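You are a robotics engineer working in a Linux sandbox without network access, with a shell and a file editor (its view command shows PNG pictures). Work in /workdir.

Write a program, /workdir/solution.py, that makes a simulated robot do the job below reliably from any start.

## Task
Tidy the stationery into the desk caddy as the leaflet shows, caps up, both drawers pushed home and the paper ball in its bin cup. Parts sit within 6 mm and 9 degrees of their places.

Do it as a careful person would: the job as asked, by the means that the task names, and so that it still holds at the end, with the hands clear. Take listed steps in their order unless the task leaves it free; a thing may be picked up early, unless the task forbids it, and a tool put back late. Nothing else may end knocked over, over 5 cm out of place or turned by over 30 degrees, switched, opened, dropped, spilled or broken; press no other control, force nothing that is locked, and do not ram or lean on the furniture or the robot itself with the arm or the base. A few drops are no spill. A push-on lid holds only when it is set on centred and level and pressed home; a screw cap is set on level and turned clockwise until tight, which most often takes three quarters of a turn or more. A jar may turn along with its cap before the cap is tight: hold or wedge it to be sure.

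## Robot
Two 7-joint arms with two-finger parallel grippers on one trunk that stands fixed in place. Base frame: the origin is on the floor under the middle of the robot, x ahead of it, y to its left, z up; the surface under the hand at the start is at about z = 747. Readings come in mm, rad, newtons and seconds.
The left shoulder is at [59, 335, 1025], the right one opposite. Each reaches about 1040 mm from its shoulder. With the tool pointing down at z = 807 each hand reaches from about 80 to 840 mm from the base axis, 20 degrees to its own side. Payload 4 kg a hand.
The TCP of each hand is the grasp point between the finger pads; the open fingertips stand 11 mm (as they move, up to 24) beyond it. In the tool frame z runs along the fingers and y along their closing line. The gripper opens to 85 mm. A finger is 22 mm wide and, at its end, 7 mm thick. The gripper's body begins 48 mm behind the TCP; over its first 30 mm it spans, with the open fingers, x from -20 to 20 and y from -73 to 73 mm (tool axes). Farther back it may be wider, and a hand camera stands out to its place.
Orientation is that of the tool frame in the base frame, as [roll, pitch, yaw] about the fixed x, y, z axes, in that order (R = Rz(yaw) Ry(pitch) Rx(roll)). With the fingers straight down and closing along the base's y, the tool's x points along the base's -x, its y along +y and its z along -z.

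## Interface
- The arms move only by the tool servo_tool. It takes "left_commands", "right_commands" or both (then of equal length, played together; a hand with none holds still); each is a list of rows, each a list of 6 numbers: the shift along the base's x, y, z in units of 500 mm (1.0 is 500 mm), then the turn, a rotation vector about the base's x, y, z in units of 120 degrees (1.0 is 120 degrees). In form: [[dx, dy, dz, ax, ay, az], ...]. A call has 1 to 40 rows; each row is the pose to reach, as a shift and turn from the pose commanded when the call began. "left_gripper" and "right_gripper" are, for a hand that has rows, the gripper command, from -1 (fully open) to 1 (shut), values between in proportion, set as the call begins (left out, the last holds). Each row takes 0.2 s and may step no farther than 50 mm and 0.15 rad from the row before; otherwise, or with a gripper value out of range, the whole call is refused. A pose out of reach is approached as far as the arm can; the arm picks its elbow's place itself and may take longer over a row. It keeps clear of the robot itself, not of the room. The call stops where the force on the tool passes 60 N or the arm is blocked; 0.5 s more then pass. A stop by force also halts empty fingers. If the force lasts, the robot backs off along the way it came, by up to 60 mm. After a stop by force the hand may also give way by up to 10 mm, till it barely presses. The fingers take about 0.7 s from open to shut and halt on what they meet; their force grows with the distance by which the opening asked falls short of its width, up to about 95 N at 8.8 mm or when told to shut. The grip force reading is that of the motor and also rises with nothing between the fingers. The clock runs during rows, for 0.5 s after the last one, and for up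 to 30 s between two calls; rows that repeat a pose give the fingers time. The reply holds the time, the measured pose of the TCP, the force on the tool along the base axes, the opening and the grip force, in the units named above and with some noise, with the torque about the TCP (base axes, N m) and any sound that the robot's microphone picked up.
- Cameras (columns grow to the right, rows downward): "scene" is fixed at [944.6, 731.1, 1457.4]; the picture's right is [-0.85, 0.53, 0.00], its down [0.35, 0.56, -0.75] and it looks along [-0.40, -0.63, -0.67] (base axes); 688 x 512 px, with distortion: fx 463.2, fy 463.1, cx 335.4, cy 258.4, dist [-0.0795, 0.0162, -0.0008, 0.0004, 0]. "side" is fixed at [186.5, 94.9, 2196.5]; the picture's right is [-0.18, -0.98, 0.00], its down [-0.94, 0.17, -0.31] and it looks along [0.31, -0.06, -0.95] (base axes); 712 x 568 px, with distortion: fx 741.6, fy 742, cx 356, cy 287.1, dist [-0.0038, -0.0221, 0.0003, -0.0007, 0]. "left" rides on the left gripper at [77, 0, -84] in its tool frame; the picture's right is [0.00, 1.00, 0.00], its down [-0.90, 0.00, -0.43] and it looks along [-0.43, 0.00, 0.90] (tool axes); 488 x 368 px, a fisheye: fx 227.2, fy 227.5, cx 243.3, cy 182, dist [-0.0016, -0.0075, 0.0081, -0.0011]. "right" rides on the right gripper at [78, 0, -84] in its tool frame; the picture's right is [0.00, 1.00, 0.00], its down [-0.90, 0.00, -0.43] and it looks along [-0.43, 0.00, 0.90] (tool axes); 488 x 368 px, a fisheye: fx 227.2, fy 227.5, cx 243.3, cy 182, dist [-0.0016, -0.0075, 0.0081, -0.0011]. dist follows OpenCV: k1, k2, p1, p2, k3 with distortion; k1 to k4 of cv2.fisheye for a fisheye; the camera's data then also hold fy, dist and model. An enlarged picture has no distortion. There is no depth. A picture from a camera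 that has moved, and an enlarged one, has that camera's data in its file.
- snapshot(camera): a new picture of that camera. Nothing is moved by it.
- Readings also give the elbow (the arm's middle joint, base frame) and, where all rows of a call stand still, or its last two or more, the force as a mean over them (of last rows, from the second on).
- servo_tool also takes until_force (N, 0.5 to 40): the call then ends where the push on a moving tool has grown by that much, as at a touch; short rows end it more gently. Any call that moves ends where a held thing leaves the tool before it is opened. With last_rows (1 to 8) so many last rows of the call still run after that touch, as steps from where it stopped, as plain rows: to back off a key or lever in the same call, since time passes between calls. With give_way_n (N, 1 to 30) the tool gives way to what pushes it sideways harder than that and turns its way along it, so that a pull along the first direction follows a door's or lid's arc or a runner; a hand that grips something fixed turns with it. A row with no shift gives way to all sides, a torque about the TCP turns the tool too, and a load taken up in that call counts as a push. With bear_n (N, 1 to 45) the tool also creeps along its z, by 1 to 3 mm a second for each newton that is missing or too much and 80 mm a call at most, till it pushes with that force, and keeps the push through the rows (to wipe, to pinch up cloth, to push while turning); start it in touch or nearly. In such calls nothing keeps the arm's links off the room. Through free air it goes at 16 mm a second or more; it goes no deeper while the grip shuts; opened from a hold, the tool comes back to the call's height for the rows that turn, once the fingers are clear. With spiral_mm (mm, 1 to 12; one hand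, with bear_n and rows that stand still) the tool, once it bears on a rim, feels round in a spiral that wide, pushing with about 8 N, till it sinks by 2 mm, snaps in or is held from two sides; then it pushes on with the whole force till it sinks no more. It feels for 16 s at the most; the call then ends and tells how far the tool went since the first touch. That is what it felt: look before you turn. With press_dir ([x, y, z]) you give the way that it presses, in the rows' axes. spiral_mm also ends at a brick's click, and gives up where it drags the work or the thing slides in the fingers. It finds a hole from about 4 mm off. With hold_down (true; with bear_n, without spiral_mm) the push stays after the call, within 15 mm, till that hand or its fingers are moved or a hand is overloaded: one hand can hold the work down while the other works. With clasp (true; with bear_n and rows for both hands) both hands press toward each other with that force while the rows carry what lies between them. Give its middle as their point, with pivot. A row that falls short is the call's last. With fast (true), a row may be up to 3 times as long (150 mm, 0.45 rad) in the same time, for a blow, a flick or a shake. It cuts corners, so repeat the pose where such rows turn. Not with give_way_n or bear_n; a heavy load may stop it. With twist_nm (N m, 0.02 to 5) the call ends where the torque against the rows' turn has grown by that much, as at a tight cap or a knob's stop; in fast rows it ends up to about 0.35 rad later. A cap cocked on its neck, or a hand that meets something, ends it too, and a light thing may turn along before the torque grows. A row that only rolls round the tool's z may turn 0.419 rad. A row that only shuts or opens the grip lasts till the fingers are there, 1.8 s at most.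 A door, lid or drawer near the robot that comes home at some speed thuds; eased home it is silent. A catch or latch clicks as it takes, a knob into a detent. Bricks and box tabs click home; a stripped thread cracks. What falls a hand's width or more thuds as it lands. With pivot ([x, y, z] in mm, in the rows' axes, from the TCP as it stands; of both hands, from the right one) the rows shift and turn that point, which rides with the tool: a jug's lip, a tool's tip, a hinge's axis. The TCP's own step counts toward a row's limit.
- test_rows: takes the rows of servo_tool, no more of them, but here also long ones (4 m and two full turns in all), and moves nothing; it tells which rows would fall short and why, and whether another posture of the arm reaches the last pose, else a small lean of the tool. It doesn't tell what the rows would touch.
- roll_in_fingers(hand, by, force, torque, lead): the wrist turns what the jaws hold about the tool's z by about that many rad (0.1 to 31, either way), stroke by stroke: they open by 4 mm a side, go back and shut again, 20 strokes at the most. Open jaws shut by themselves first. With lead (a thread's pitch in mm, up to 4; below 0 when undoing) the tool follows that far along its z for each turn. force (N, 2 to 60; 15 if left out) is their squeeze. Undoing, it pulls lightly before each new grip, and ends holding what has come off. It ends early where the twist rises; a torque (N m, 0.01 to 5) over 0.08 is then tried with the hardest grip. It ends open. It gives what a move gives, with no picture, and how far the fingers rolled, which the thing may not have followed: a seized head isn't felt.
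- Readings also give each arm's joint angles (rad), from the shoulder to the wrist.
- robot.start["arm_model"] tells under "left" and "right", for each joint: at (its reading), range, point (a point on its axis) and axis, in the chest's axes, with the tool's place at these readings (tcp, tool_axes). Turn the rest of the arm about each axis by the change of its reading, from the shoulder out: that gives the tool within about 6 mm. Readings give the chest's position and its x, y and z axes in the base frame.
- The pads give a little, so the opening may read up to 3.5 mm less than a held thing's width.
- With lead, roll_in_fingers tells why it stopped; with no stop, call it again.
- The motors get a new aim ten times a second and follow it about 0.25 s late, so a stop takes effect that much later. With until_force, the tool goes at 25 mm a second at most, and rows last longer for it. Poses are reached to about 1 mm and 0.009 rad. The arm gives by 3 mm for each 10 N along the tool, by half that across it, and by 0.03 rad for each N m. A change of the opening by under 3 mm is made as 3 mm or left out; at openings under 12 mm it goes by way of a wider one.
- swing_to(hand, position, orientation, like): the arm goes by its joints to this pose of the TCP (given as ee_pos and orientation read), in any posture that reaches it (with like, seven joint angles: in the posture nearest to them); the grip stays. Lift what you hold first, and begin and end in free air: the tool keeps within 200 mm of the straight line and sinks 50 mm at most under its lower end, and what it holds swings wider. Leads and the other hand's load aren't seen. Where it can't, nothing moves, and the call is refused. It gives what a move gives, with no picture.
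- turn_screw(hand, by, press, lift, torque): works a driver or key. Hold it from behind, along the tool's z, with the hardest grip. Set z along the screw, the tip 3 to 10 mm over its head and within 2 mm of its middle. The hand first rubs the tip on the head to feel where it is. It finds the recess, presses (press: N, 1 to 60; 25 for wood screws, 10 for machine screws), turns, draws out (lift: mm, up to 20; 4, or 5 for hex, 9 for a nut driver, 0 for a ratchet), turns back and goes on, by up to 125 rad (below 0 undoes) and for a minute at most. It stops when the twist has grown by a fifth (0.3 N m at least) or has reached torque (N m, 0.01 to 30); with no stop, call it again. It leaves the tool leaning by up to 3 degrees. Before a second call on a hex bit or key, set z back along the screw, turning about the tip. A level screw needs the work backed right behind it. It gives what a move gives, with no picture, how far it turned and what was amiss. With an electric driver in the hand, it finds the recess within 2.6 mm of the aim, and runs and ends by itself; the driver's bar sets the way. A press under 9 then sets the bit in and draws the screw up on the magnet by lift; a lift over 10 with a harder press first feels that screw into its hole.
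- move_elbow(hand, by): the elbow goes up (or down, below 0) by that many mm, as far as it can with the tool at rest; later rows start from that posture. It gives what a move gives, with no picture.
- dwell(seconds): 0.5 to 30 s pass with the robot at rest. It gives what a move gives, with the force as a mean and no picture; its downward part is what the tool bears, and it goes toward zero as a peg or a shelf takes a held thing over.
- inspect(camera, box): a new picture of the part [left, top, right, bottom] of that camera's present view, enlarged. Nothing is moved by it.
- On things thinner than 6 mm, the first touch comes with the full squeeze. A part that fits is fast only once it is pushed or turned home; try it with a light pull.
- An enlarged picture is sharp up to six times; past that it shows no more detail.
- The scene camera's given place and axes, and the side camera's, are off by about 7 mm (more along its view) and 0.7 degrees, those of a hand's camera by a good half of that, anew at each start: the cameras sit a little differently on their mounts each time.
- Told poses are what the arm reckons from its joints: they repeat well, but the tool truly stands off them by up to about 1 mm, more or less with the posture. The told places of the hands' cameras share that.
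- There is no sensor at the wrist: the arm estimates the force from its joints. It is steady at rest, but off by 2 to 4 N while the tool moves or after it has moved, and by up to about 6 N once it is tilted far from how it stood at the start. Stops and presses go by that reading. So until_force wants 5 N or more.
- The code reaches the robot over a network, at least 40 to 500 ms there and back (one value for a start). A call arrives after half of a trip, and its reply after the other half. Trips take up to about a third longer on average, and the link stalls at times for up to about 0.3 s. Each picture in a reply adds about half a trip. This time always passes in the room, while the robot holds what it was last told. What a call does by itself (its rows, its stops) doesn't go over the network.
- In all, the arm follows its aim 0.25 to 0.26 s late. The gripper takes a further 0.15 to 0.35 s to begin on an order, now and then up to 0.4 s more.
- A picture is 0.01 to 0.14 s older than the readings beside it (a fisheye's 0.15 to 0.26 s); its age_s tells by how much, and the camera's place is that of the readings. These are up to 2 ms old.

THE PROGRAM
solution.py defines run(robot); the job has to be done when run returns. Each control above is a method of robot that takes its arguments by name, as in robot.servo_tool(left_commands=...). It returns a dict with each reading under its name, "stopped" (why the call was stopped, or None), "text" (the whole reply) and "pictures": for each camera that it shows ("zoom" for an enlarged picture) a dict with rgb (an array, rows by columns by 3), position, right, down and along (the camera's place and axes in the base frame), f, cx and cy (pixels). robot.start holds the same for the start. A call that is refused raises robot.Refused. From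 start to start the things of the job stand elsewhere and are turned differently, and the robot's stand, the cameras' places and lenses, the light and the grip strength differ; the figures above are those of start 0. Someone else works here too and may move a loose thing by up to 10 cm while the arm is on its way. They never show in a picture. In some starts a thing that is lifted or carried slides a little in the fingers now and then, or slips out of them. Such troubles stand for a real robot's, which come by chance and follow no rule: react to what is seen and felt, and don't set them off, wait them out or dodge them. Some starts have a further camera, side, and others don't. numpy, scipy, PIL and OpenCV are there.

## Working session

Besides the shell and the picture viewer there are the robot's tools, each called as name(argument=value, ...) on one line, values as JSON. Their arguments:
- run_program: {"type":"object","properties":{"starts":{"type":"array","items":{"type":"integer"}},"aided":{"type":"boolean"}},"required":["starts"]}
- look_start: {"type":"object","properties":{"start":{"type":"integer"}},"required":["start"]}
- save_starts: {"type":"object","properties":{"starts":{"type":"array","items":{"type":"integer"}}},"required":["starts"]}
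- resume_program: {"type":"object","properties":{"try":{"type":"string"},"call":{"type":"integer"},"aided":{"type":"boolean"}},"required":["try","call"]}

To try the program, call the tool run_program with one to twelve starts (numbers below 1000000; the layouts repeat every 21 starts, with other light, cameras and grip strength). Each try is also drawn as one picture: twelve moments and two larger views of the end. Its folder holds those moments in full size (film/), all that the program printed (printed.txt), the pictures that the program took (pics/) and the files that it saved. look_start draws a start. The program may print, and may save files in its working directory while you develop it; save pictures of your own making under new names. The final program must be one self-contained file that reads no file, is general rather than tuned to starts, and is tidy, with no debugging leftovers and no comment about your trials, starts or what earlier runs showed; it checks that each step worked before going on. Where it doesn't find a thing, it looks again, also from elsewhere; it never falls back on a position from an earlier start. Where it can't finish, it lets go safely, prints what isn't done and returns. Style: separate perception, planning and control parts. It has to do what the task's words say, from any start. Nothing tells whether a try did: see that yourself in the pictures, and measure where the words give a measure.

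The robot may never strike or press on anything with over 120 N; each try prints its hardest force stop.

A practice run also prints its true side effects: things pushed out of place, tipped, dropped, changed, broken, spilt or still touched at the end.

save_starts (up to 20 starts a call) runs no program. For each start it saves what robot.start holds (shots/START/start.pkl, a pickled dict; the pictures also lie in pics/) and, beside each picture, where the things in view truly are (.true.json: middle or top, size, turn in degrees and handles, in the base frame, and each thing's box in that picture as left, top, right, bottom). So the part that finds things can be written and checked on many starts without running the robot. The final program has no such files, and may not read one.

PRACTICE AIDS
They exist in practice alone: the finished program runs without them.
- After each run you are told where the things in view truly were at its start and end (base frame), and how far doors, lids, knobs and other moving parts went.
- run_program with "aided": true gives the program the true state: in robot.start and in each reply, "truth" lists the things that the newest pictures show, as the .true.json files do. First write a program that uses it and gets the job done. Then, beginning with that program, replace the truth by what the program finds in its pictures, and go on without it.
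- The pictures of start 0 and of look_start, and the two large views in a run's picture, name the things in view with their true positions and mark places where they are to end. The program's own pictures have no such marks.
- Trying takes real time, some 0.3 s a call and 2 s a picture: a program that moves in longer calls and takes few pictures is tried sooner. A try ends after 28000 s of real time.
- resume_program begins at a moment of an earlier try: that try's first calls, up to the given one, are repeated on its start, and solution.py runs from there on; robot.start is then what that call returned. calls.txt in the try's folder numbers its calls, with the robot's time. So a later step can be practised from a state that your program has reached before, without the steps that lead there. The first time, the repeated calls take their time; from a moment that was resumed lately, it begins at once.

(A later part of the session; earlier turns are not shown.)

View /workdir/my/a.png

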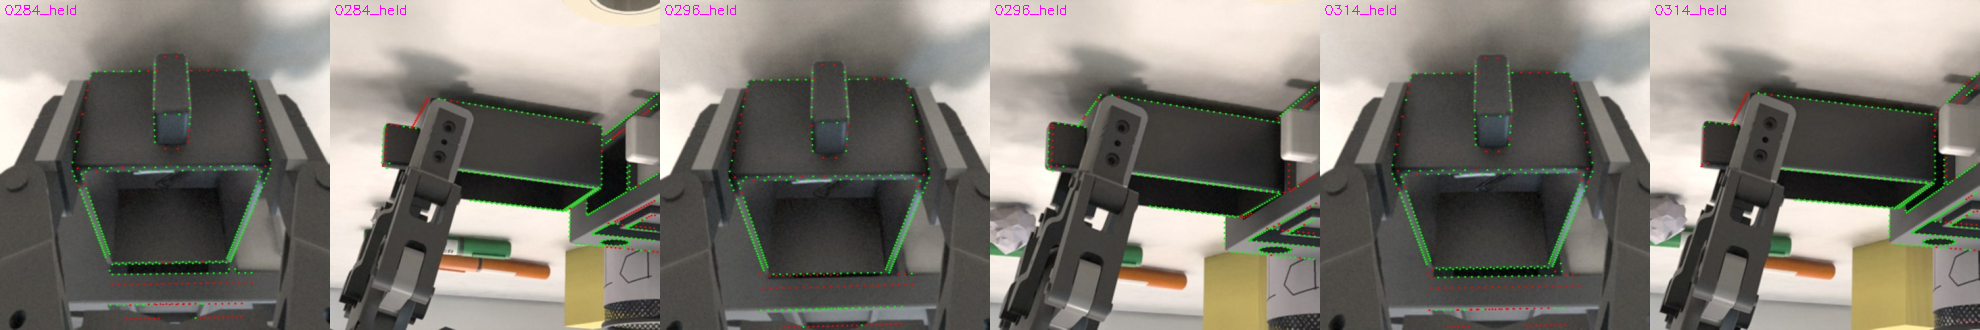

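```bash
cd /workdir && awk '$1>=227 && $1<=234' runs/017_start63/log.txt | cut -c1-170;  awk '$1>=470 && $1<=480' runs/017_start65/log.txt | cut -c1-170; grep -h -B9 -m1 'SETBACK.*slipped' runs/015_*/log.txt | cut -c1-150; grep -n "fence\|\.ground" src/*.py; sed -n 1,78p src/46_route.py
```

```text
 227    445    line  r 14 [  9.43 -11.78 -52.9 ] [500.5 -32.4 771.9] F [-0.2, -2.7, 2.3] w 61.9 0.0  
 228    451    line  r 1 [0. 0. 0.] [500.5 -32.5 771.9] F [-0.2, -2.9, 2.3] w 53.2 5.0 50.1 
 229    453    line  r 5 [-0.23 -0.49 44.85] [500.7 -32.7 817.4] F [-0.7, -2.2, 0.6] w 53.2 5.0  
 231    454 held black drawer 0.77 [ 0.   -0.19 -0.72 -0.16  0.14  0.05] False | err [ 1.11 -0.48 -1.  ] dyaw 0 tilt 0
 231    454 plan black drawer 0.5 r15/w52@[616. -41. 778.]out40 rt 400
 232    457    swing r [528.2 -40.6 825.2] qerr 0.0 perr 0.3 4.7 
 233    459    swing r [547.7 -47.8 835.5] qerr 0.11 perr 5.7 0.0 stopped (right hand): the held thing left the tool; the commanded pose is now the measured one
 234    461    line  r 1 [0. 0. 0.] [547.6 -47.5 835.6] F [-0.9, -2.2, 0.8] w 62.3 0.0 62.1 
 234    461 SETBACK black drawer the black drawer slipped out of the fingers | err [48.78 12.46 11.77] dyaw 53 tilt 0
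 234    461 PRINT Setback: the black drawer slipped out of the fingers
 470    883 glance punch 0.78 1.1 0.2 | err [-0.25 -0.72 -0.48] dyaw -0 tilt 0
 471    887    line  l 14 [-12.82  -4.89 -53.97] [620.  205.9 768.8] F [-2.2, 0.6, 1.7] w 66.3 0.1  
 472    888    line  l 1 [0. 0. 0.] [620.5 205.7 769.1] F [-2.5, 1.3, 1.3] w 56.4 26.1 53.2 
 473    890    line  l 5 [ 0.13 -0.15 45.01] [620.3 205.8 814. ] F [-2.9, 0.9, -1.9] w 56.4 26.1  
 475    891 held punch 0.67 [-0.04  0.04 -1.19 -0.43 -0.15  0.01] False | err [-0.42  0.33 -2.47] dyaw -0 tilt 0
 475    891 plan punch 4.3 l75/w56@[500.   7. 788.] > r30/w56@[500. -18. 828.] > r30/w56@[804. -91. 835.]out0 rt 736
 476    894    swing r [ 520.8 -451.3 1029.6] qerr 0.02 perr 0.6 63.4 
 477    897    swing r [ 362.3 -540.7 1086.3] qerr 0.06 perr 0.4 63.4 
 478    900    swing r [ 259.7 -560.5 1075.9] qerr 0.01 perr 0.6 63.4 
 479    903    swing l [769.6 211.3 861.8] qerr 0.02 perr 1.6 0.1 stopped (left hand): the held thing left the tool; the commanded pose is now the measured one
 480    904    line  l 1 [0. 0. 0.] [769.6 211.2 861.6] F [-2.1, -1.1, -0.5] w 66.3 0.1 66.2 
 480    904 SETBACK punch the punch slipped out of the fingers | err [77.82  0.09 27.08] dyaw -14 tilt 0
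 480    904 PRINT Setback: the punch slipped out of the fingers
 320    546 held staple box 0.71 [-0.44  1.49  1.59  0.49  0.31  0.23] 0.75 | err [ 0.34  0.   -0.23] dyaw -180 tilt 0
 321    548    line  l 4 [  0.83  -0.94 -12.96] [641.7 -47.3 836.8] F [-1.3, 1.9, -0.4] w 54.0 6.6  
 324    549 held staple box 0.68 [ 0.23  0.31 -0.08  0.1  -0.01  0.06] 0.74 | err [-0.13  0.1  -0.71] dyaw -180 tilt 0
 324    549 miss  2.7 [ 0.62 -0.22  7.39  0.37  0.34  0.1 ] 
 325    551    line  l 6 [-0.52 -0.06 -7.67] [641.6 -47.2 830. ] F [0.9, 0.5, -0.1] w 54.0 6.6  
 328    552 held staple box 0.55 [-0.48  0.   -0.21 -0.48  0.13  0.04] 0.72 | err [-0.62  0.14 -0.63] dyaw -180 tilt 0
 328    552 miss  -4.0 [-0.04 -0.38  0.64 -0.59  0.33  0.14] 
 328    552 entered  False -4.0 
 329    555    line  l 2 [ 0.37 -0.13 -0.56] [642.3 -47.2 830.2] F [1.4, 0.6, 3.4] w 50.8 0.0  
 329    555 SETBACK staple box the staple box slipped out of the fingers | err [ 0.21  0.27 -0.51] dyaw -180 tilt 0
--
 228    504    swing l [644.7  65.8 825.9] qerr 0.05 perr 0.6 0.1 
 230    506 glance grey drawer 0.72 1.6 0.2 | err [ 0.94 -0.6  -0.93] dyaw 0 tilt 0
 231    510    line  l 14 [ 30.44  25.63 -38.64] [675.3  92.1 787.3] F [-0.2, -0.5, 1.6] w 64.4 0.1  
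 232    512    line  l 1 [0. 0. 0.] [675.   91.6 787.7] F [-0.3, -0.5, 1.8] w 55.2 22.6 51.7 
 233    514    line  l 5 [-0.23 -0.26 45.25] [674.7  91.3 833.1] F [0.8, 1.1, -1.4] w 55.2 22.8  
 235    515 held grey drawer 0.8 [ 0.37  0.02 -0.57  0.56 -0.76 -0.2 ] False | err [ 0.83  0.5  -0.85] dyaw -0 tilt 0
 235    515 plan grey drawer 0.9 l44/w54@[ 712. -111.  796.]out40 rt 424
 236    519    swing l [667.8  57.8 859. ] qerr 0.03 perr 0.3 22.6 
 237    521    swing l [670.3  23.2 892.8] qerr 0.23 perr 36.7 0.1 stopped (left hand): the held thing left the tool; the commanded pose is now the me
 237    521 SETBACK grey drawer the grey drawer slipped out of the fingers | err [ -5.98 -86.02  44.43] dyaw -28 tilt 0
src/22_kit.py:309:        self.ground = np.zeros((0, 2))     # points that are known to lie over the desk's top
src/22_kit.py:376:    def fence(self):
src/22_kit.py:379:        self.ground = np.r_[self.ground, [thing.middle[:2] for thing in things]]
src/22_kit.py:380:        low, high, top = self.ground.min(0), self.ground.max(0), self.level + 420
src/44_plan.py:49:        hull = cv2.convexHull(desk.ground.astype(np.float32))
src/70_scout.py:51:        desk.fence()
class Router:
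    """Finds ways through free air, in joint space, for one arm and the balls that ride with its tool."""

    MARGIN = 20.0
    LEVERS = np.array([700, 750, 450, 550, 300, 380, 130])    # mm that the hand may move for a radian

    def __init__(self, arm, load, solids, level):
        self.arm, self.load, self.solids, self.level = arm, load, solids, level

    def _room(self, balls):
        return np.minimum(self.solids.clearance(balls, self.MARGIN + 1), balls[..., 2] - balls[..., 3] - self.level).min(-1)

    def room(self, joints):
        return self._room(self.arm.balls(joints, self.load))

    def hand_room(self, tools):
        return self._room(carried(tools, self.load))

    @classmethod
    def length(cls, first, second):
        return np.linalg.norm((second - first) * cls.LEVERS, axis=-1)

    def gate(self, tool):
        """The pose straight above the tool's at which free air begins, or as near to that as is safe."""
        rises = np.arange(0, 121, 10.0)
        rooms = self.hand_room(shifted(np.broadcast_to(tool, (len(rises), 4, 4)), rises[:, None] * EZ))
        passable = np.minimum.accumulate(rooms) > min(rooms[0], 3.0) - 0.5
        return shifted(tool, rises[np.argmax(np.minimum(rooms, self.MARGIN) * passable - 0.02 * rises)] * EZ)

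    def vias(self, start, goal, count, spread):
        """Postures in free air round the straight way, most of them higher and nearer to the shoulder."""
        rng = np.random.default_rng(count)
        joints = start + rng.uniform(-0.3, 1.3, (count, 1)).clip(0, 1) * (goal - start)
        joints += rng.normal(0, spread, joints.shape) * rng.random((count, 1))
        tools = self.arm.forward(joints)[0]
        inward = unit((self.arm.shoulder - tools[:, :3, 3]) * (1, 1, 0))
        shifts = rng.random((count, 1)) ** 2 * 200 * inward + rng.uniform(20, 260, (count, 1)) * EZ
        joints = self.arm.solve(shifted(tools, shifts), joints, 4)[0]
        joints = joints[np.isfinite(self.arm.strain(joints)) & (joints[:, 3] > 0.3)]
        return joints[self.room(joints) > self.MARGIN]

    def route(self, start, goal):
        """The postures to pass from start to goal, the goal last; None if no way is found."""
        ends = np.array([start, goal])
        end_rooms = self.room(ends)

        def free(first, second):
            joints = np.linspace(first, second, int(self.length(first, second) / 16) + 3)
            near_ends = np.min(end_rooms - 1 + 0.1 * self.length(joints[:, None], ends), 1)
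            need = np.minimum(near_ends, self.MARGIN - 1)
            return all(np.all(self.room(joints[pick]) > need[pick]) for pick in (slice(2, None, 5), slice(None)))

        if free(start, goal):
            return [goal]
        for count, spread in ((40, 0.1), (120, 0.9)):
            nodes = np.r_[ends, self.vias(start, goal, count, spread)]
            lengths = self.length(nodes[:, None], nodes) + 60
            known = np.zeros(lengths.shape, bool)
            for _ in range(3 * count):
                before = dijkstra(lengths, indices=1, return_predecessors=True)[1]
                if before[0] < 0:
                    break
                path = [0]
                while path[-1] != 1:
                    path.append(before[path[-1]])
                for a, b in zip(path, path[1:]):
                    if not known[a, b] and not free(nodes[a], nodes[b]):
                        lengths[a, b] = lengths[b, a] = np.inf
                        break
                    known[a, b] = known[b, a] = True
                else:
                    return list(nodes[path[1:]])
        return None


SIGHT = turn(EY, np.radians(-6)) @ EZ     # the middle of what a hand camera sees past its fingers
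```

```bash
cd /workdir && wc -l src/*.py && cat src/00* src/10* src/20_shape.py
```

```text
    19 src/00_head.py
   151 src/10_geometry.py
   128 src/20_shape.py
   384 src/22_kit.py
   299 src/30_fit.py
   154 src/32_search.py
   146 src/40_arm.py
    86 src/42_grips.py
   306 src/44_plan.py
   107 src/46_route.py
   271 src/60_hands.py
   261 src/70_scout.py
   290 src/80_job.py
  2602 total
"""Tidies the stationery into the desk caddy as its leaflet shows."""
import itertools
from contextlib import contextmanager, suppress
from dataclasses import dataclass, field
from functools import cached_property

import cv2
import numpy as np
from scipy import ndimage
from scipy.sparse.csgraph import dijkstra
from scipy.spatial.transform import Rotation


class Setback(Exception):
    """A step didn't go as planned."""


class Refusal(Setback):
    """The robot declined a move, and nothing moved."""
# ======================================================================================
# Geometry
# ======================================================================================

EX, EY, EZ = np.eye(3)


def unit(v):
    v = np.asarray(v, float)
    return v / np.maximum(np.linalg.norm(v, axis=-1, keepdims=True), 1e-12)


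def turn(axis, angle):
    """Rotation matrices about a unit axis, one for each angle."""
    k = np.array([[0, -axis[2], axis[1]], [axis[2], 0, -axis[0]], [-axis[1], axis[0], 0]], float)
    angle = np.asarray(angle, float)[..., None, None]
    return np.eye(3) + np.sin(angle) * k + (1 - np.cos(angle)) * (k @ k)


def frame(rotation=None, position=(0, 0, 0)):
    """4 x 4 poses from rotations and positions."""
    rotation = np.eye(3) if rotation is None else np.asarray(rotation, float)
    position = np.asarray(position, float)
    pose = np.zeros(np.broadcast_shapes(rotation.shape[:-2], position.shape[:-1]) + (4, 4))
    pose[..., :3, :3], pose[..., :3, 3], pose[..., 3, 3] = rotation, position, 1
    return pose


def inverse(pose):
    back = np.swapaxes(pose[..., :3, :3], -1, -2)
    return frame(back, -(back @ pose[..., :3, 3, None])[..., 0])


def apply(pose, points):
    """Points (n, 3) carried by poses (..., 4, 4)."""
    return np.asarray(points, float) @ np.swapaxes(pose[..., :3, :3], -1, -2) + pose[..., None, :3, 3]


def shifted(pose, shift):
    out = np.array(pose, float)
    out[..., :3, 3] += shift
    return out


def nudged(pose, step):
    """The pose shifted by step[:3] and turned about its own origin by the rotation vector step[3:]."""
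    return frame(Rotation.from_rotvec(step[3:]).as_matrix() @ pose[:3, :3], pose[:3, 3] + step[:3])


def step_between(start, end):
    """The step that `nudged` needs to take one pose to another."""
    spin = Rotation.from_matrix(end[:3, :3] @ start[:3, :3].T).as_rotvec()
    return np.r_[end[:3, 3] - start[:3, 3], spin]


def gap(start, end):
    """Distance (mm) and angle (degrees) between two poses."""
    step = step_between(start, end)
    return np.linalg.norm(step[:3]), np.degrees(np.linalg.norm(step[3:]))


def aligning(own, wanted):
    """The shortest rotation that turns one direction into another."""
    return Rotation.align_vectors([wanted], [own])[0].as_matrix()


def grid(*ranges):
    """All combinations of the given coordinates, as rows."""
    return np.stack(np.meshgrid(*ranges, indexing="ij"), -1).reshape(-1, len(ranges)).astype(float)


class Solids:
    """Boxes and upright cylinders, each in a frame of its own."""

    def __init__(self, poses=(), halves=(), rounds=()):
        self.poses = np.reshape(poses, (-1, 4, 4))
        self.halves = np.reshape(halves, (-1, 3))
        self.rounds = np.array(rounds, bool)

    def __add__(self, other):
        return Solids(np.r_[self.poses, other.poses], np.r_[self.halves, other.halves],
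                      np.r_[self.rounds, other.rounds])

    def placed(self, pose, scale=1.0, grow=0.0):
        own = frame(self.poses[:, :3, :3], self.poses[:, :3, 3] * scale)
        return Solids(pose @ own, np.maximum(self.halves * scale + grow, 0.01), self.rounds)

    def spans(self, starts, ends):
        """Where the ways from starts to ends enter and leave each solid, as shares of the way."""
        back = inverse(self.poses)
        start = apply(back, starts)
        way = apply(back, ends) - start + 1e-9
        half = self.halves[:, None]
        faces = (-half - start) / way, (half - start) / way
        enter, leave = np.minimum(*faces).max(-1), np.maximum(*faces).min(-1)
        a = np.sum(way[..., :2] ** 2, -1)
        b = np.sum(way[..., :2] * start[..., :2], -1)
        square = b * b - a * (np.sum(start[..., :2] ** 2, -1) - half[..., 0] ** 2)
        root = np.sign(square) * np.sqrt(np.abs(square))
        round_ = self.rounds[:, None]
        return (np.where(round_, np.maximum(enter, (-b - root) / a), enter),
                np.where(round_, np.minimum(leave, (-b + root) / a), leave))

    def hides(self, points, eye):
        """Which points have a solid between themselves and the eye."""
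        enter, leave = self.spans(points, eye[None])
        return (np.maximum(enter, 0) < np.minimum(leave, 1)).any(0)

    def bounds(self):
        """The lowest and the highest corner of the box round all solids."""
        axes = self.poses[:, :3, :3]
        boxed = np.sum(np.abs(axes) * self.halves[:, None], -1)
        rounded = np.linalg.norm(axes[..., :2], axis=-1) * self.halves[:, :1] + np.abs(axes[..., 2]) * self.halves[:, 2:]
        extent = np.where(self.rounds[:, None], rounded, boxed)
        return np.min(self.poses[:, :3, 3] - extent, 0), np.max(self.poses[:, :3, 3] + extent, 0)

    def clearance(self, balls, most=30.0):
        """How far balls (..., 4) stay from the nearest solid; anything past `most` counts as that."""
        flat = np.reshape(balls, (-1, 4))
        nearest = np.full(len(flat), float(most))
        x, y, z, radius = np.ascontiguousarray(flat.T)
        reach = radius + most
        lows, highs = (x - reach, y - reach, z - reach), (x + reach, y + reach, z + reach)
        least, greatest = np.min(lows, 1, initial=np.inf), np.max(highs, 1, initial=-np.inf)
        extents = np.sum(np.abs(self.poses[:, :3, :3]) * self.halves[:, None], -1)
        low, high = self.poses[:, :3, 3] - extents, self.poses[:, :3, 3] + extents
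        for i in np.flatnonzero(np.all((high > least) & (low < greatest), 1)):
            near = np.flatnonzero((lows[2] < high[i, 2]) & (lows[1] < high[i, 1]) & (highs[1] > low[i, 1]))
            near = near[(lows[0][near] < high[i, 0]) & (highs[0][near] > low[i, 0])]
            local = (flat[near, :3] - self.poses[i, :3, 3]) @ self.poses[i, :3, :3]
            u, v, w = (np.abs(local) - self.halves[i]).T
            if self.rounds[i]:
                u, v = np.hypot(local[:, 0], local[:, 1]) - self.halves[i, 0], -np.inf
            outside = np.sqrt(np.maximum(u, 0) ** 2 + np.maximum(v, 0) ** 2 + np.maximum(w, 0) ** 2)
            inside = np.minimum(np.maximum(np.maximum(u, v), w), 0)
            nearest[near] = np.minimum(nearest[near], outside + inside - radius[near])
        return nearest.reshape(np.shape(balls)[:-1])


def block(low, high, round_=False):
    """One solid between two corners."""
    return Solids(frame(None, np.add(low, high) / 2), np.subtract(high, low) / 2, [round_])


def as_balls(points, radius=0.0):
    return np.concatenate([points, np.broadcast_to(radius, np.shape(points)[:-1])[..., None]], -1)


def carried(poses, balls):
    """Balls (..., n, 4) carried by poses (..., 4, 4)."""
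    return as_balls(apply(poses, balls[..., :3]), balls[..., 3])
# ======================================================================================
# The caddy and its parts (mm, at nominal size; the whole kit shares one measured scale)
# ======================================================================================

class Shape:
    """A thing as solids, with points along its edges and coloured patches on its faces.

    An edge point holds its place, the edge's direction, the normals of the two faces that meet
    there and the radius that rounds it. The outline of a round thing has no face normals.
    """

    def __init__(self, spacing=3.0, slack=0.45):
        self.spacing, self.slack = spacing, slack
        self.solids = Solids()
        self.edges = np.zeros((0, 13))
        self.patches = np.zeros((0, 6))
        self.colours = np.zeros(0, str)

    @cached_property
    def centre(self):
        return np.mean(self.solids.bounds(), 0)

    @cached_property
    def bulk(self):
        """The solids that the fingers meet."""
        return self.solids

    @cached_property
    def screen(self):
        """The solids that may hide its own edges."""
        return self.solids

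    @cached_property
    def skin(self):
        """Points spread over the bulk, to tell what the thing would touch."""
        low, high = self.bulk.bounds()
        points = grid(*(np.linspace(a, b, 2 * int((b - a) / 22) + 3) for a, b in zip(low, high)))
        return points[np.abs(self.bulk.clearance(as_balls(points)) + 1) < 3]

    def _edge(self, points, along, first, second, radius):
        columns = np.broadcast_arrays(points, along, first, second)
        self.edges = np.r_[self.edges, np.c_[np.hstack(columns), np.full(len(points), radius)]]

    def _spread(self, length, spacing=None):
        count = max(2, int(round(length / (spacing or self.spacing))))
        return (np.arange(count)[:, None] + 0.5) / count

    def _patch(self, points, normals, colour):
        if colour:
            self.patches = np.r_[self.patches, np.hstack(np.broadcast_arrays(points, normals))]
            self.colours = np.r_[self.colours, [colour] * len(points)]

    def line(self, start, end, first, second, radius=0.0):
        way = np.subtract(end, start)
        self._edge(start + self._spread(np.linalg.norm(way)) * way, unit(way), first, second, radius)

    def ring(self, centre, radius, face, side, fillet=0.0):
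        """A circle round the z axis between a flat face (+1 up, -1 down, 0 none) and a wall (+1 outer, -1 inner)."""
        angle = 2 * np.pi * self._spread(max(2 * np.pi * radius, 20 * self.spacing))
        out = np.cos(angle) * EX + np.sin(angle) * EY
        self._edge(np.array(centre) + radius * out, np.cross(EZ, out),
                   face * EZ if face else side * out, side * out if side else face * EZ, fillet)

    def rim(self, low, high, face, side=-1):
        """A rectangle on the face with that normal, round an opening (side -1) or a raised field (side +1)."""
        low, high = np.array(low, float), np.array(high, float)
        u, v = np.flatnonzero(face == 0)
        for along, across in ((u, v), (v, u)):
            for sign, level in ((-1, low), (1, high)):
                start, end = low.copy(), high.copy()
                start[across] = end[across] = level[across]
                self.line(start, end, face, side * sign * np.eye(3)[across])

    def field(self, low, high, face, colour):
        """Coloured patches over a rectangle."""
        size = np.subtract(high, low)
        steps = [self._spread(length, 2.5 * self.spacing)[:, 0] if length else [0] for length in size]
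        self._patch(low + grid(*steps) * size, face, colour)

    def sleeve(self, centre, radius, bottom, top, colour):
        """Coloured patches round a cylinder."""
        angle = 2 * np.pi * self._spread(2 * np.pi * radius, 2 * self.spacing)
        out = np.cos(angle) * EX + np.sin(angle) * EY
        for z in bottom + self._spread(top - bottom, 2.5 * self.spacing)[:, 0] * (top - bottom):
            self._patch(np.r_[centre, z] + radius * out, out, colour)

    def solid(self, low, high, round_=False):
        self.solids += block(low, high, round_)

    def post(self, centre, radius, bottom, top):
        self.solid(np.r_[np.subtract(centre, radius), bottom], np.r_[np.add(centre, radius), top], True)

    def disc(self, centre, radius, face, colour):
        """Coloured patches on a circle that faces up (+1) or down (-1)."""
        angle = 2 * np.pi * self._spread(10, 1)
        self._patch(centre + radius * (np.cos(angle) * EX + np.sin(angle) * EY), face * EZ, colour)

    def sphere(self, centre, radius, colour):
        self.post(centre[:2], radius, centre[2] - radius, centre[2] + radius)
        self.screen = Solids()
        height = 2 * self._spread(60, 1) - 1
        angle = 2.4 * np.arange(60)[:, None]
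        out = np.sqrt(1 - height ** 2) * (np.cos(angle) * EX + np.sin(angle) * EY) + height * EZ
        self._edge(centre + 0 * out, out, 0 * EX, 0 * EX, radius)
        self._patch(centre + radius * out, out, colour)

    def box(self, low, high, colour=None, fillet=0.0):
        self.solid(low, high)
        inner = np.array([np.add(low, fillet), np.subtract(high, fillet)], float)
        for along in range(3):
            u, v = (along + 1) % 3, (along + 2) % 3
            for a, b in itertools.product((0, 1), repeat=2):
                ends = inner.copy()
                ends[:, u], ends[:, v] = inner[a, u], inner[b, v]
                self.line(*ends, (2 * a - 1) * np.eye(3)[u], (2 * b - 1) * np.eye(3)[v], fillet)
            for a, level in enumerate((low, high)):
                face = inner.copy()
                face[:, along] = level[along]
                self.field(*face, (2 * a - 1) * np.eye(3)[along], colour)

    def cylinder(self, radius, bottom, top, colour=None, fillet=0.0, centre=(0, 0), ends=(-1, 1)):
        self.post(centre, radius, bottom, top)
        axis = np.r_[centre, bottom + fillet], np.r_[centre, top - fillet]
        self.line(*axis, 0 * EX, 0 * EX, radius)
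        self.line(*axis[::-1], 0 * EX, 0 * EX, radius)
        for face in ends:
            self.ring(axis[face > 0], radius - fillet, face, 1, fillet)
        self.sleeve(centre, radius, bottom, top, colour)
```

```bash
cd /workdir && cat src/22_kit.py
```

```text
CADDY_TOP, TRAY, FLOOR, FRONT = 51.4, 43.9, 6.0, -69.3
CUP, PEG = (132.4, 19.3), (-27.8, -21.0)
POCKETS = {"punch": ((-86.25, 28.05), (-26.9, 66.3)), "memo block": ((-23.87, 28.05), (52.72, 66.3)),
           "stapler": ((-86.25, -7.45), (-61.44, 25.0))}
HOLES = {"correction fluid": ((-73.85, -43.0), 12.23), "paste stick": ((71.0, 47.1), 13.38),
         "orange marker": ((73.9, 0.0), 9.0), "green marker": ((73.9, -44.0), 9.0)}
BAYS = {"grey drawer": -29.73, "black drawer": 29.73}


def caddy_shape():
    """x runs toward the bin cup; the drawers open toward -y."""
    shape, half = Shape(), np.array([89.3, -FRONT])
    shape.solid(np.r_[-half, 0], np.r_[half, TRAY])
    for low, high in ((-half, (-58, half[1])), ((58, FRONT), half), ((-58, 25), (58, half[1])), ((-58, FRONT), (58, -66))):
        shape.solid(np.r_[low, TRAY], np.r_[high, CADDY_TOP])
    for out, along in ((EX, EY), (-EX, EY), (EY, EX), (-EY, EX)):
        side, run = out * np.r_[half, 0], along * np.r_[half - 4, 0]
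        shape.line(side - run, side + run, -EZ, out)
        top = side - 1.2 * out + (CADDY_TOP - 1.2) * EZ
        shape.line(top - run, top + run, EZ, out, 1.2)
    for a, b in itertools.product((-1, 1), repeat=2):
        corner = (half - 4) * (a, b)
        shape.line(np.r_[corner, 4], np.r_[corner, 49], a * EX, b * EY, 4.0)
    for low, high in [*POCKETS.values(), ((-58, -66), (58, 25))]:
        shape.rim(np.r_[low, CADDY_TOP], np.r_[high, CADDY_TOP], EZ)
    shape.rim((-58, -66, TRAY), (58, 25, TRAY), EZ, 1)
    shape.field((-55, -62, TRAY), (55, 20, TRAY), EZ, "dark")
    for x in (-74, 74):
        shape.field((x - 10, -62, CADDY_TOP), (x + 10, 62, CADDY_TOP), EZ, "dark")
    for centre, radius in HOLES.values():
        shape.ring(np.r_[centre, CADDY_TOP], radius, 1, -1)
    for x in BAYS.values():
        shape.rim((x - 28.23, FRONT, 5.3), (x + 28.23, FRONT, 40.75), -EY)
    shape.ring(np.r_[PEG, 56.25], 8.53, 1, 0)
    shape.ring(np.r_[PEG, 53.4], 11.43, 1, 1)
    shape.post(PEG, 10.0, TRAY, 56.25)
    shape.rim((12.5, -48.8, 48.5), (47.0, 6.8, 48.5), EZ)
    shape.ring(np.r_[CUP, 94.3], 41.4, 1, 1, 2.0)
    shape.ring(np.r_[CUP, 1.0], 40.0, -1, 1)
    for spin in turn(EZ, np.radians(np.arange(0, 360, 30))):
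        shape.solids += Solids(frame(spin, np.r_[CUP, 48] + 40.3 * spin[:, 0]), (1.7, 11.3, 48.2), [False])
    return shape


def drawer_shape(colour):
    """The knob points to -y."""
    shape = Shape()
    shape.box((-27.1, -37, 0), (27.1, 53.7, 34), fillet=0.3)
    shape.solids = Solids()
    for low, high in (((-27.1, -37, 0), (27.1, 53.7, 2)), ((-27.1, -37, 0), (27.1, -34.9, 34)),
                      ((-27.1, 51.4, 0), (27.1, 53.7, 34)), ((-27.1, -37, 0), (-24.9, 53.7, 34)),
                      ((24.9, -37, 0), (27.1, 53.7, 34))):
        shape.solid(low, high)
    shape.centre = np.array([0, 8.35, 17])
    shape.rim((-24.9, -35.1, 34), (24.9, 51.3, 34), EZ)
    shape.box((-4.65, -53.5, 8.2), (4.65, -36, 28.6), colour, 1.1)
    for x, z, face in ((27.1, 0, EX), (-27.1, 0, -EX)):
        shape.field((x, -35, 3), (x, 52, 31), face, colour)
    for y, face in ((-37, -EY), (53.7, EY)):
        shape.field((-25, y, 3), (25, y, 31), face, colour)
    for z, face in ((0, -EZ), (2, EZ)):
        shape.field((-24, -34, z), (24, 50, z), face, colour)
    return shape


def punch_shape():
    """The sole is at z = 0, the lever's rod toward +y."""
    shape = Shape()
    shape.box((-49.4, -27.8, 0), (49.4, 27.8, 5), "blue", 1.5)
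    shape.solid((-47, -22, 4), (47, 24, 9))
    shape.box((-50, -22.2, 9), (-45.9, 25.9, 30), None, 1.3)
    shape.box((45.9, -22.2, 9), (50, 25.9, 30), None, 1.3)
    shape.box((-49.3, -27.1, 28.5), (49.3, 21.2, 35), None, 2.0)
    shape.edges = shape.edges[(np.abs(shape.edges[:, 0]) > 31) | (shape.edges[:, 1] < 15) | (shape.edges[:, 2] < 20)]
    shape.field((-47, -25, 35), (47, -6, 35), EZ, "blue")
    shape.line((-31.3, -4.4, 34.6), (31.3, -4.4, 34.6), EZ, EY)
    for side in (-1, 1):
        shape.field((side * 50, -20, 11), (side * 50, 23, 28), side * EX, "blue")
        shape.line((side * 31.3, -4.4, 34.6), (side * 31.3, 19, 34.6), EZ, -side * EX)
        shape.line((-side * 30, 19, 28), (side * 30, 19, 28), 0 * EX, 0 * EX, 1.7)
    shape.solids.halves[-1, 1], shape.solids.poses[-1, 1, 3] = 11.35, -15.75
    shape.solid((-49.3, -4.4, 28.5), (-31.3, 21.2, 35))
    shape.solid((31.3, -4.4, 28.5), (49.3, 21.2, 35))
    shape.solid((-32, 18.3, 27.3), (32, 19.7, 28.7))
    shape.bulk = block(*shape.solids.bounds())
    return shape


def stapler_shape():
    """The sole is at z = 0, the hinge toward +x."""
    shape = Shape()
    shape.box((-46.7, -10.35, 0), (46.7, 10.35, 5.8), "red", 1.8)
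    shape.box((-46.8, -10.35, 18.3), (46.8, 10.35, 28.4), "red", 3.0)
    shape.box((23.3, -10.3, 4.5), (46.9, 10.3, 21), None, 1.1)
    shape.box((-43, -7.4, 13), (24, 7.4, 21), None, 0.3)
    for side in (-1, 1):
        for x in (26, 39):
            shape.field((x, side * 10.3, 7), (x + 5, side * 10.3, 17), side * EY, "red hinge")
        shape.field((-42, side * 7.4, 13.5), (20, side * 7.4, 16), side * EY, "steel")
    shape.bulk = block(*shape.solids.bounds())
    return shape


def block_shape(half_x, half_y, height, colour):
    shape = Shape()
    shape.box((-half_x, -half_y, 0), (half_x, half_y, height), colour, 0.2)
    return shape


def tape_shape():
    shape = Shape()
    shape.cylinder(23.95, 0, 15.3, "beige", 0.3)
    for face, z in ((-1, 0), (1, 15.3)):
        shape.ring((0, 0, z), 12.16, face, -1)
        shape.disc((0, 0, z), 19, face, "beige")
    return shape


def paste_shape():
    shape = Shape()
    shape.cylinder(12.35, 0, 94, None, 1.3)
    shape.sleeve((0, 0), 12.35, 0, 14, "pink")
    shape.sleeve((0, 0), 12.35, 62, 94, "pink")
    shape.disc((0, 0, 94), 7, 1, "pink")
    shape.disc((0, 0, 0), 7, -1, "pink")
    return shape


def fluid_shape():
    shape = Shape(2.0)
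    shape.cylinder(11.5, 0, 41, None, 1.5, ends=(-1,))
    shape.cylinder(6.9, 46, 71.2, "pale", 0.7)
    shape.post((0, 0), 8, 41, 46)
    shape.sleeve((0, 0), 11.5, 37, 41, "pale")
    shape.disc((0, 0, 71.2), 4, 1, "pale")
    return shape


def marker_shape(colour):
    """The cap is the upper part."""
    shape = Shape()
    shape.cylinder(7.95, 0, 82, None, 1.5, ends=(-1,))
    shape.cylinder(8.4, 83, 126.7, None, 2.5, ends=(1,))
    shape.sleeve((0, 0), 7.95, 2, 36, colour)
    shape.sleeve((0, 0), 8.4, 88, 124, colour)
    shape.sleeve((0, 0), 7.95, 81.8, 83.1, "band")
    for z in (80.5, 84.4):
        shape.ring((0, 0, z), 7.95, 0, 1)
    return shape


def ball_shape():
    shape = Shape(slack=1.8)
    shape.sphere(np.array([0, 0, 16.0]), 16.5, "crumpled")
    return shape


ROUND = 24
ANY_SIDE = (EZ, -EZ, EX, -EX, EY, -EY)
ON_END = np.array([-EZ, -EX, EY]).T


@dataclass(eq=False)
class Kind:
    """What is known of a part, and where the leaflet puts it."""
    name: str
    shape: Shape
    seat: np.ndarray = None      # its pose in the caddy
    depth: float = 0.0           # how far it goes into the caddy
    pinches: tuple = ()          # closing axes, each with the box of the part that the pads may bear on
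    ups: tuple = (EZ,)           # its axes that can point up while it rests, the usual one first
    steady: int = 1              # so many of those are fit to set it down on
    turns: int = 1               # so many turns about its z look alike
    squeeze: float = 2.0         # how far under its width the jaws are told to go
    way: np.ndarray = field(default_factory=lambda: EZ)    # out of its seat
    outs: tuple = (0,)           # how far short of its seat it may be let go
    leeway: float = 4.0          # how far from its seat it may lie in the end

    @property
    def slides(self):
        return self.way[2] == 0

    @property
    def twins(self):
        return frame(turn(EZ, np.arange(self.turns) * 2 * np.pi / self.turns))


def leaflet_steps():
    """The parts in the order of the leaflet's steps."""
    whole = ((-200,) * 3, (200,) * 3)
    flat = ((EX, whole), (EY, whole), (EZ, whole))
    across = flat[:1]

    def in_pocket(name, shape, rotation=np.eye(3)):
        low, high = shape.solids.placed(frame(rotation)).bounds()
        seat = frame(rotation, np.r_[np.mean(POCKETS[name], 0) - (low + high)[:2] / 2, FLOOR - low[2]])
        return name, shape, seat, CADDY_TOP - FLOOR

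    def in_hole(name, shape):
        return name, shape, frame(None, np.r_[HOLES[name][0], FLOOR]), CADDY_TOP - FLOOR

    def drawer(name, colour):
        front = ((-30, -60, 0), (30, -34, 40))
        return Kind(name, drawer_shape(colour), frame(None, (BAYS[name], -28.7, 5.9)), 94.3,
                    ((EX, whole), (EY, front)), ANY_SIDE, 4, way=-EY, outs=(6, 40), leeway=1.6)

    def marker(colour):
        return Kind(*in_hole(colour + " marker", marker_shape(colour)), across, (EY, EZ), 1, ROUND)

    return [
        [drawer("grey drawer", "grey"), drawer("black drawer", "dark")],
        [Kind("staple box", block_shape(16.3, 26.8, 19.1, "teal"), frame(None, (29.75, -21.0, TRAY)), 4.6,
              flat, ANY_SIDE, 6, 2, 3.0),
         Kind("tape", tape_shape(), frame(None, np.r_[PEG, TRAY]), 12.4, across, (EZ, EY), 1, ROUND, 4.0)],
        [Kind(*in_pocket("punch", punch_shape(), ON_END), flat[1:], ANY_SIDE, 4, squeeze=3.0),
         Kind(*in_pocket("memo block", block_shape(36.3, 17.2, 72.8, "yellow")), flat, ANY_SIDE, 6, 2, 2.5),
         Kind(*in_hole("paste stick", paste_shape()), across, (EZ, EY), 2, ROUND)],
        [Kind(*in_hole("correction fluid", fluid_shape()), across, (EZ, EY), 2, ROUND),
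         Kind(*in_pocket("stapler", stapler_shape(), ON_END), flat[1:], (EZ, EY, -EY, -EX, -EZ), 4, squeeze=2.5)],
        [Kind("paper ball", ball_shape(), frame(None, np.r_[CUP, 4.0]), 92.3,
              ((EX, ((-20, -4, 12), (20, 4, 20))),), (EZ,), 1, ROUND, 6.0, outs=(40, 55, 70), leeway=30.0),
         marker("orange"), marker("green")]]


class Unknown:
    """A pose and a size that fits to the pictures may change."""

    def __init__(self, pose=None, scale=1.0):
        self.pose = np.eye(4) if pose is None else np.array(pose)
        self.scale = scale


class Thing(Unknown):
    """The caddy or one of the parts, as the robot believes it to be."""

    def __init__(self, kind, pose=None, scale=1.0):
        super().__init__(pose, scale)
        self.kind, self.shape = kind, kind.shape
        self.known = pose is not None
        self.oriented = False    # it is settled which way round it lies
        self.strayed = False     # it has left its pose, and is likely somewhere near
        self.stowed = None       # its pose in the caddy's frame, once it is in its place

    @property
    def seated(self):
        return self.stowed is not None

    def lose(self):
        self.known, self.oriented, self.strayed, self.stowed = False, False, True, None

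    def solids(self, grow=0.0):
        return self.shape.solids.placed(self.pose, self.scale, grow)

    def screen(self, grow):
        return self.shape.screen.placed(self.pose, self.scale, grow)

    @property
    def middle(self):
        return apply(self.pose, [self.shape.centre * self.scale])[0]

    @property
    def radius(self):
        low, high = self.shape.solids.bounds()
        return np.linalg.norm(high - low) / 2 * self.scale

    def resting(self, up, yaws):
        """Its poses with that axis up and its middle over the origin of a level top, at each of the yaws."""
        tipped = frame(aligning(up, EZ))
        bottom = self.shape.solids.placed(tipped, self.scale).bounds()[0][2]
        middle = apply(tipped, [self.shape.centre * self.scale])[0]
        return frame(turn(EZ, yaws)) @ shifted(tipped, -np.r_[middle[:2], bottom])

    def skin(self, pose):
        return carried(pose, as_balls(self.shape.skin * self.scale, 1.0))

    def outside(self, margin=0.0):
        """Points on the box round it that a camera should see."""
        low, high = np.array(self.shape.solids.bounds()) * self.scale + [[-margin], [margin]]
        points = apply(self.pose, grid(*np.linspace(low, high, 3).T))
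        points[:, 2] = np.maximum(points[:, 2], self.solids().bounds()[0][2] + 3)
        return points

    @property
    def broadside(self):
        """The level direction across its longest level extent."""
        extents = self.pose[:3, :3] * np.ptp(self.shape.solids.bounds(), axis=0)
        return np.cross(EZ, extents[:, np.linalg.norm(extents[:2], axis=0).argmax()])

    def nearby(self):
        """Its pose, and those that are easily taken for it: shifted lengthwise, or after a half turn on the spot."""
        turned = frame(turn(EZ, np.pi), self.middle * (2, 2, 0)) @ self.pose
        if likeness_gap(self, self.pose, turned)[1] < 90:
            return [self.pose]
        lengthwise = unit(np.cross(EZ, self.broadside))
        return [shifted(pose, shift * lengthwise) for pose in (self.pose, turned) for shift in (0, -6, 6, -13, 13)]


class Desk:
    """All that the robot believes about the desk."""

    def __init__(self):
        self.level = 750.0
        self.caddy = Thing(Kind("caddy", caddy_shape()))
        self.steps = [[Thing(kind) for kind in step] for step in leaflet_steps()]
        self.parts = [part for step in self.steps for part in step]
        self.leaflet = Solids()
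        self.unseen = block((640, -1500, 0), (2000, 1500, self.level + 300)) + block(
            (200, -1500, 0), (2000, 1500, self.level + 120))
        self.ground = np.zeros((0, 2))     # points that are known to lie over the desk's top

    def solids(self, *without, grow=0.0):
        things = [thing for thing in [self.caddy, *self.parts] if thing.known and thing not in without]
        return sum((thing.solids(grow) for thing in things), self.leaflet)

    def obstacles(self, *without):
        """What the hands keep clear of: the things, the places where strayed ones may be, and the unseen room."""
        solids = self.solids(*without) + self.unseen
        for thing in [self.caddy, *self.parts]:
            if thing.strayed and not thing.known:
                middle, reach = thing.middle[:2], 100 + thing.radius
                solids += block(np.r_[middle - reach, 0], np.r_[middle + reach, self.level + 100], True)
        return solids

    def loose(self):
        return [part for part in self.parts if part.known and not part.seated]

    def seat(self, part, out=0.0):
        """Where the part belongs, or so far out of there."""
        kind, scale = part.kind, self.caddy.scale
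        return self.caddy.pose @ frame(kind.seat[:3, :3], kind.seat[:3, 3] * scale + out * kind.way)

    def way(self, part):
        return self.caddy.pose[:3, :3] @ part.kind.way

    def offset(self, part):
        """How far a part is short of its seat and beside the way there (mm), and turned from it (degrees)."""
        seat, way = self.seat(part), self.way(part)
        shift = part.middle - apply(seat, [part.shape.centre * part.scale])[0]
        return shift @ way, np.linalg.norm(np.cross(shift, way)), likeness_gap(part, part.pose, seat)[1]

    def at_home(self, part):
        out, beside, angle = self.offset(part)
        return -4 < out < part.kind.leeway and beside < max(part.kind.leeway, 4) and angle < 7 and part.known

    def in_bay(self, part):
        out, beside, angle = self.offset(part)
        return part.kind.slides and -4 < out < 60 and beside < 4 and angle < 7

    def settle(self, part):
        """Counts a part as put away, or no longer, by where it lies; gives whether it is."""
        part.stowed = inverse(self.caddy.pose) @ part.pose if self.at_home(part) else None
        return part.seated

    def follow_caddy(self):
        for part in self.parts:
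            if part.seated:
                part.pose = self.caddy.pose @ part.stowed

    def mouth(self, part):
        """Points on the caddy round the opening that a part goes into."""
        middle = apply(self.seat(part), [part.shape.centre * part.scale])[0]
        x, y, _ = apply(inverse(self.caddy.pose), [middle])[0] / self.caddy.scale
        if part.kind.slides:
            points = grid(x + np.array([-45, 0, 45]), [FRONT - 1], (3, 25, CADDY_TOP + 1))
        else:
            points = grid(x + np.array([-45, 0, 45]), y + np.array([-45, 0, 45]), [CADDY_TOP + 1])
        return apply(self.caddy.pose, points * self.caddy.scale)

    def footprint(self, pose):
        """The room that the caddy takes at a pose, with what the drawers need before it until they are in."""
        ahead = 20 if all(part.seated for part in self.parts if part.kind.slides) else 135
        solids = block((-90, FRONT, -10), (90, -FRONT, 100)) + block((-62, FRONT - ahead, -10), (62, FRONT, 100))
        solids += block(np.r_[np.subtract(CUP, 42), -10], np.r_[np.add(CUP, 42), 100], True)
        return solids.placed(pose, self.caddy.scale)

    def fence(self):
        """Keeps the hands over the part of the desk where the things lie; the room beyond isn't known."""
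        things = [thing for thing in [self.caddy, *self.parts] if thing.known]
        self.ground = np.r_[self.ground, [thing.middle[:2] for thing in things]]
        low, high, top = self.ground.min(0), self.ground.max(0), self.level + 420
        far = max(high[0] + 130, self.caddy.middle[0] + 290, 930)
        self.unseen = (block((far, -1500, 0), (2000, 1500, top)) + block((-500, -1500, 0), (170, 1500, top - 200))
                       + block((0, -1500, 0), (2000, min(low[1] - 210, -560), top))
                       + block((0, max(high[1] + 300, 620), 0), (2000, 1500, top)))
```

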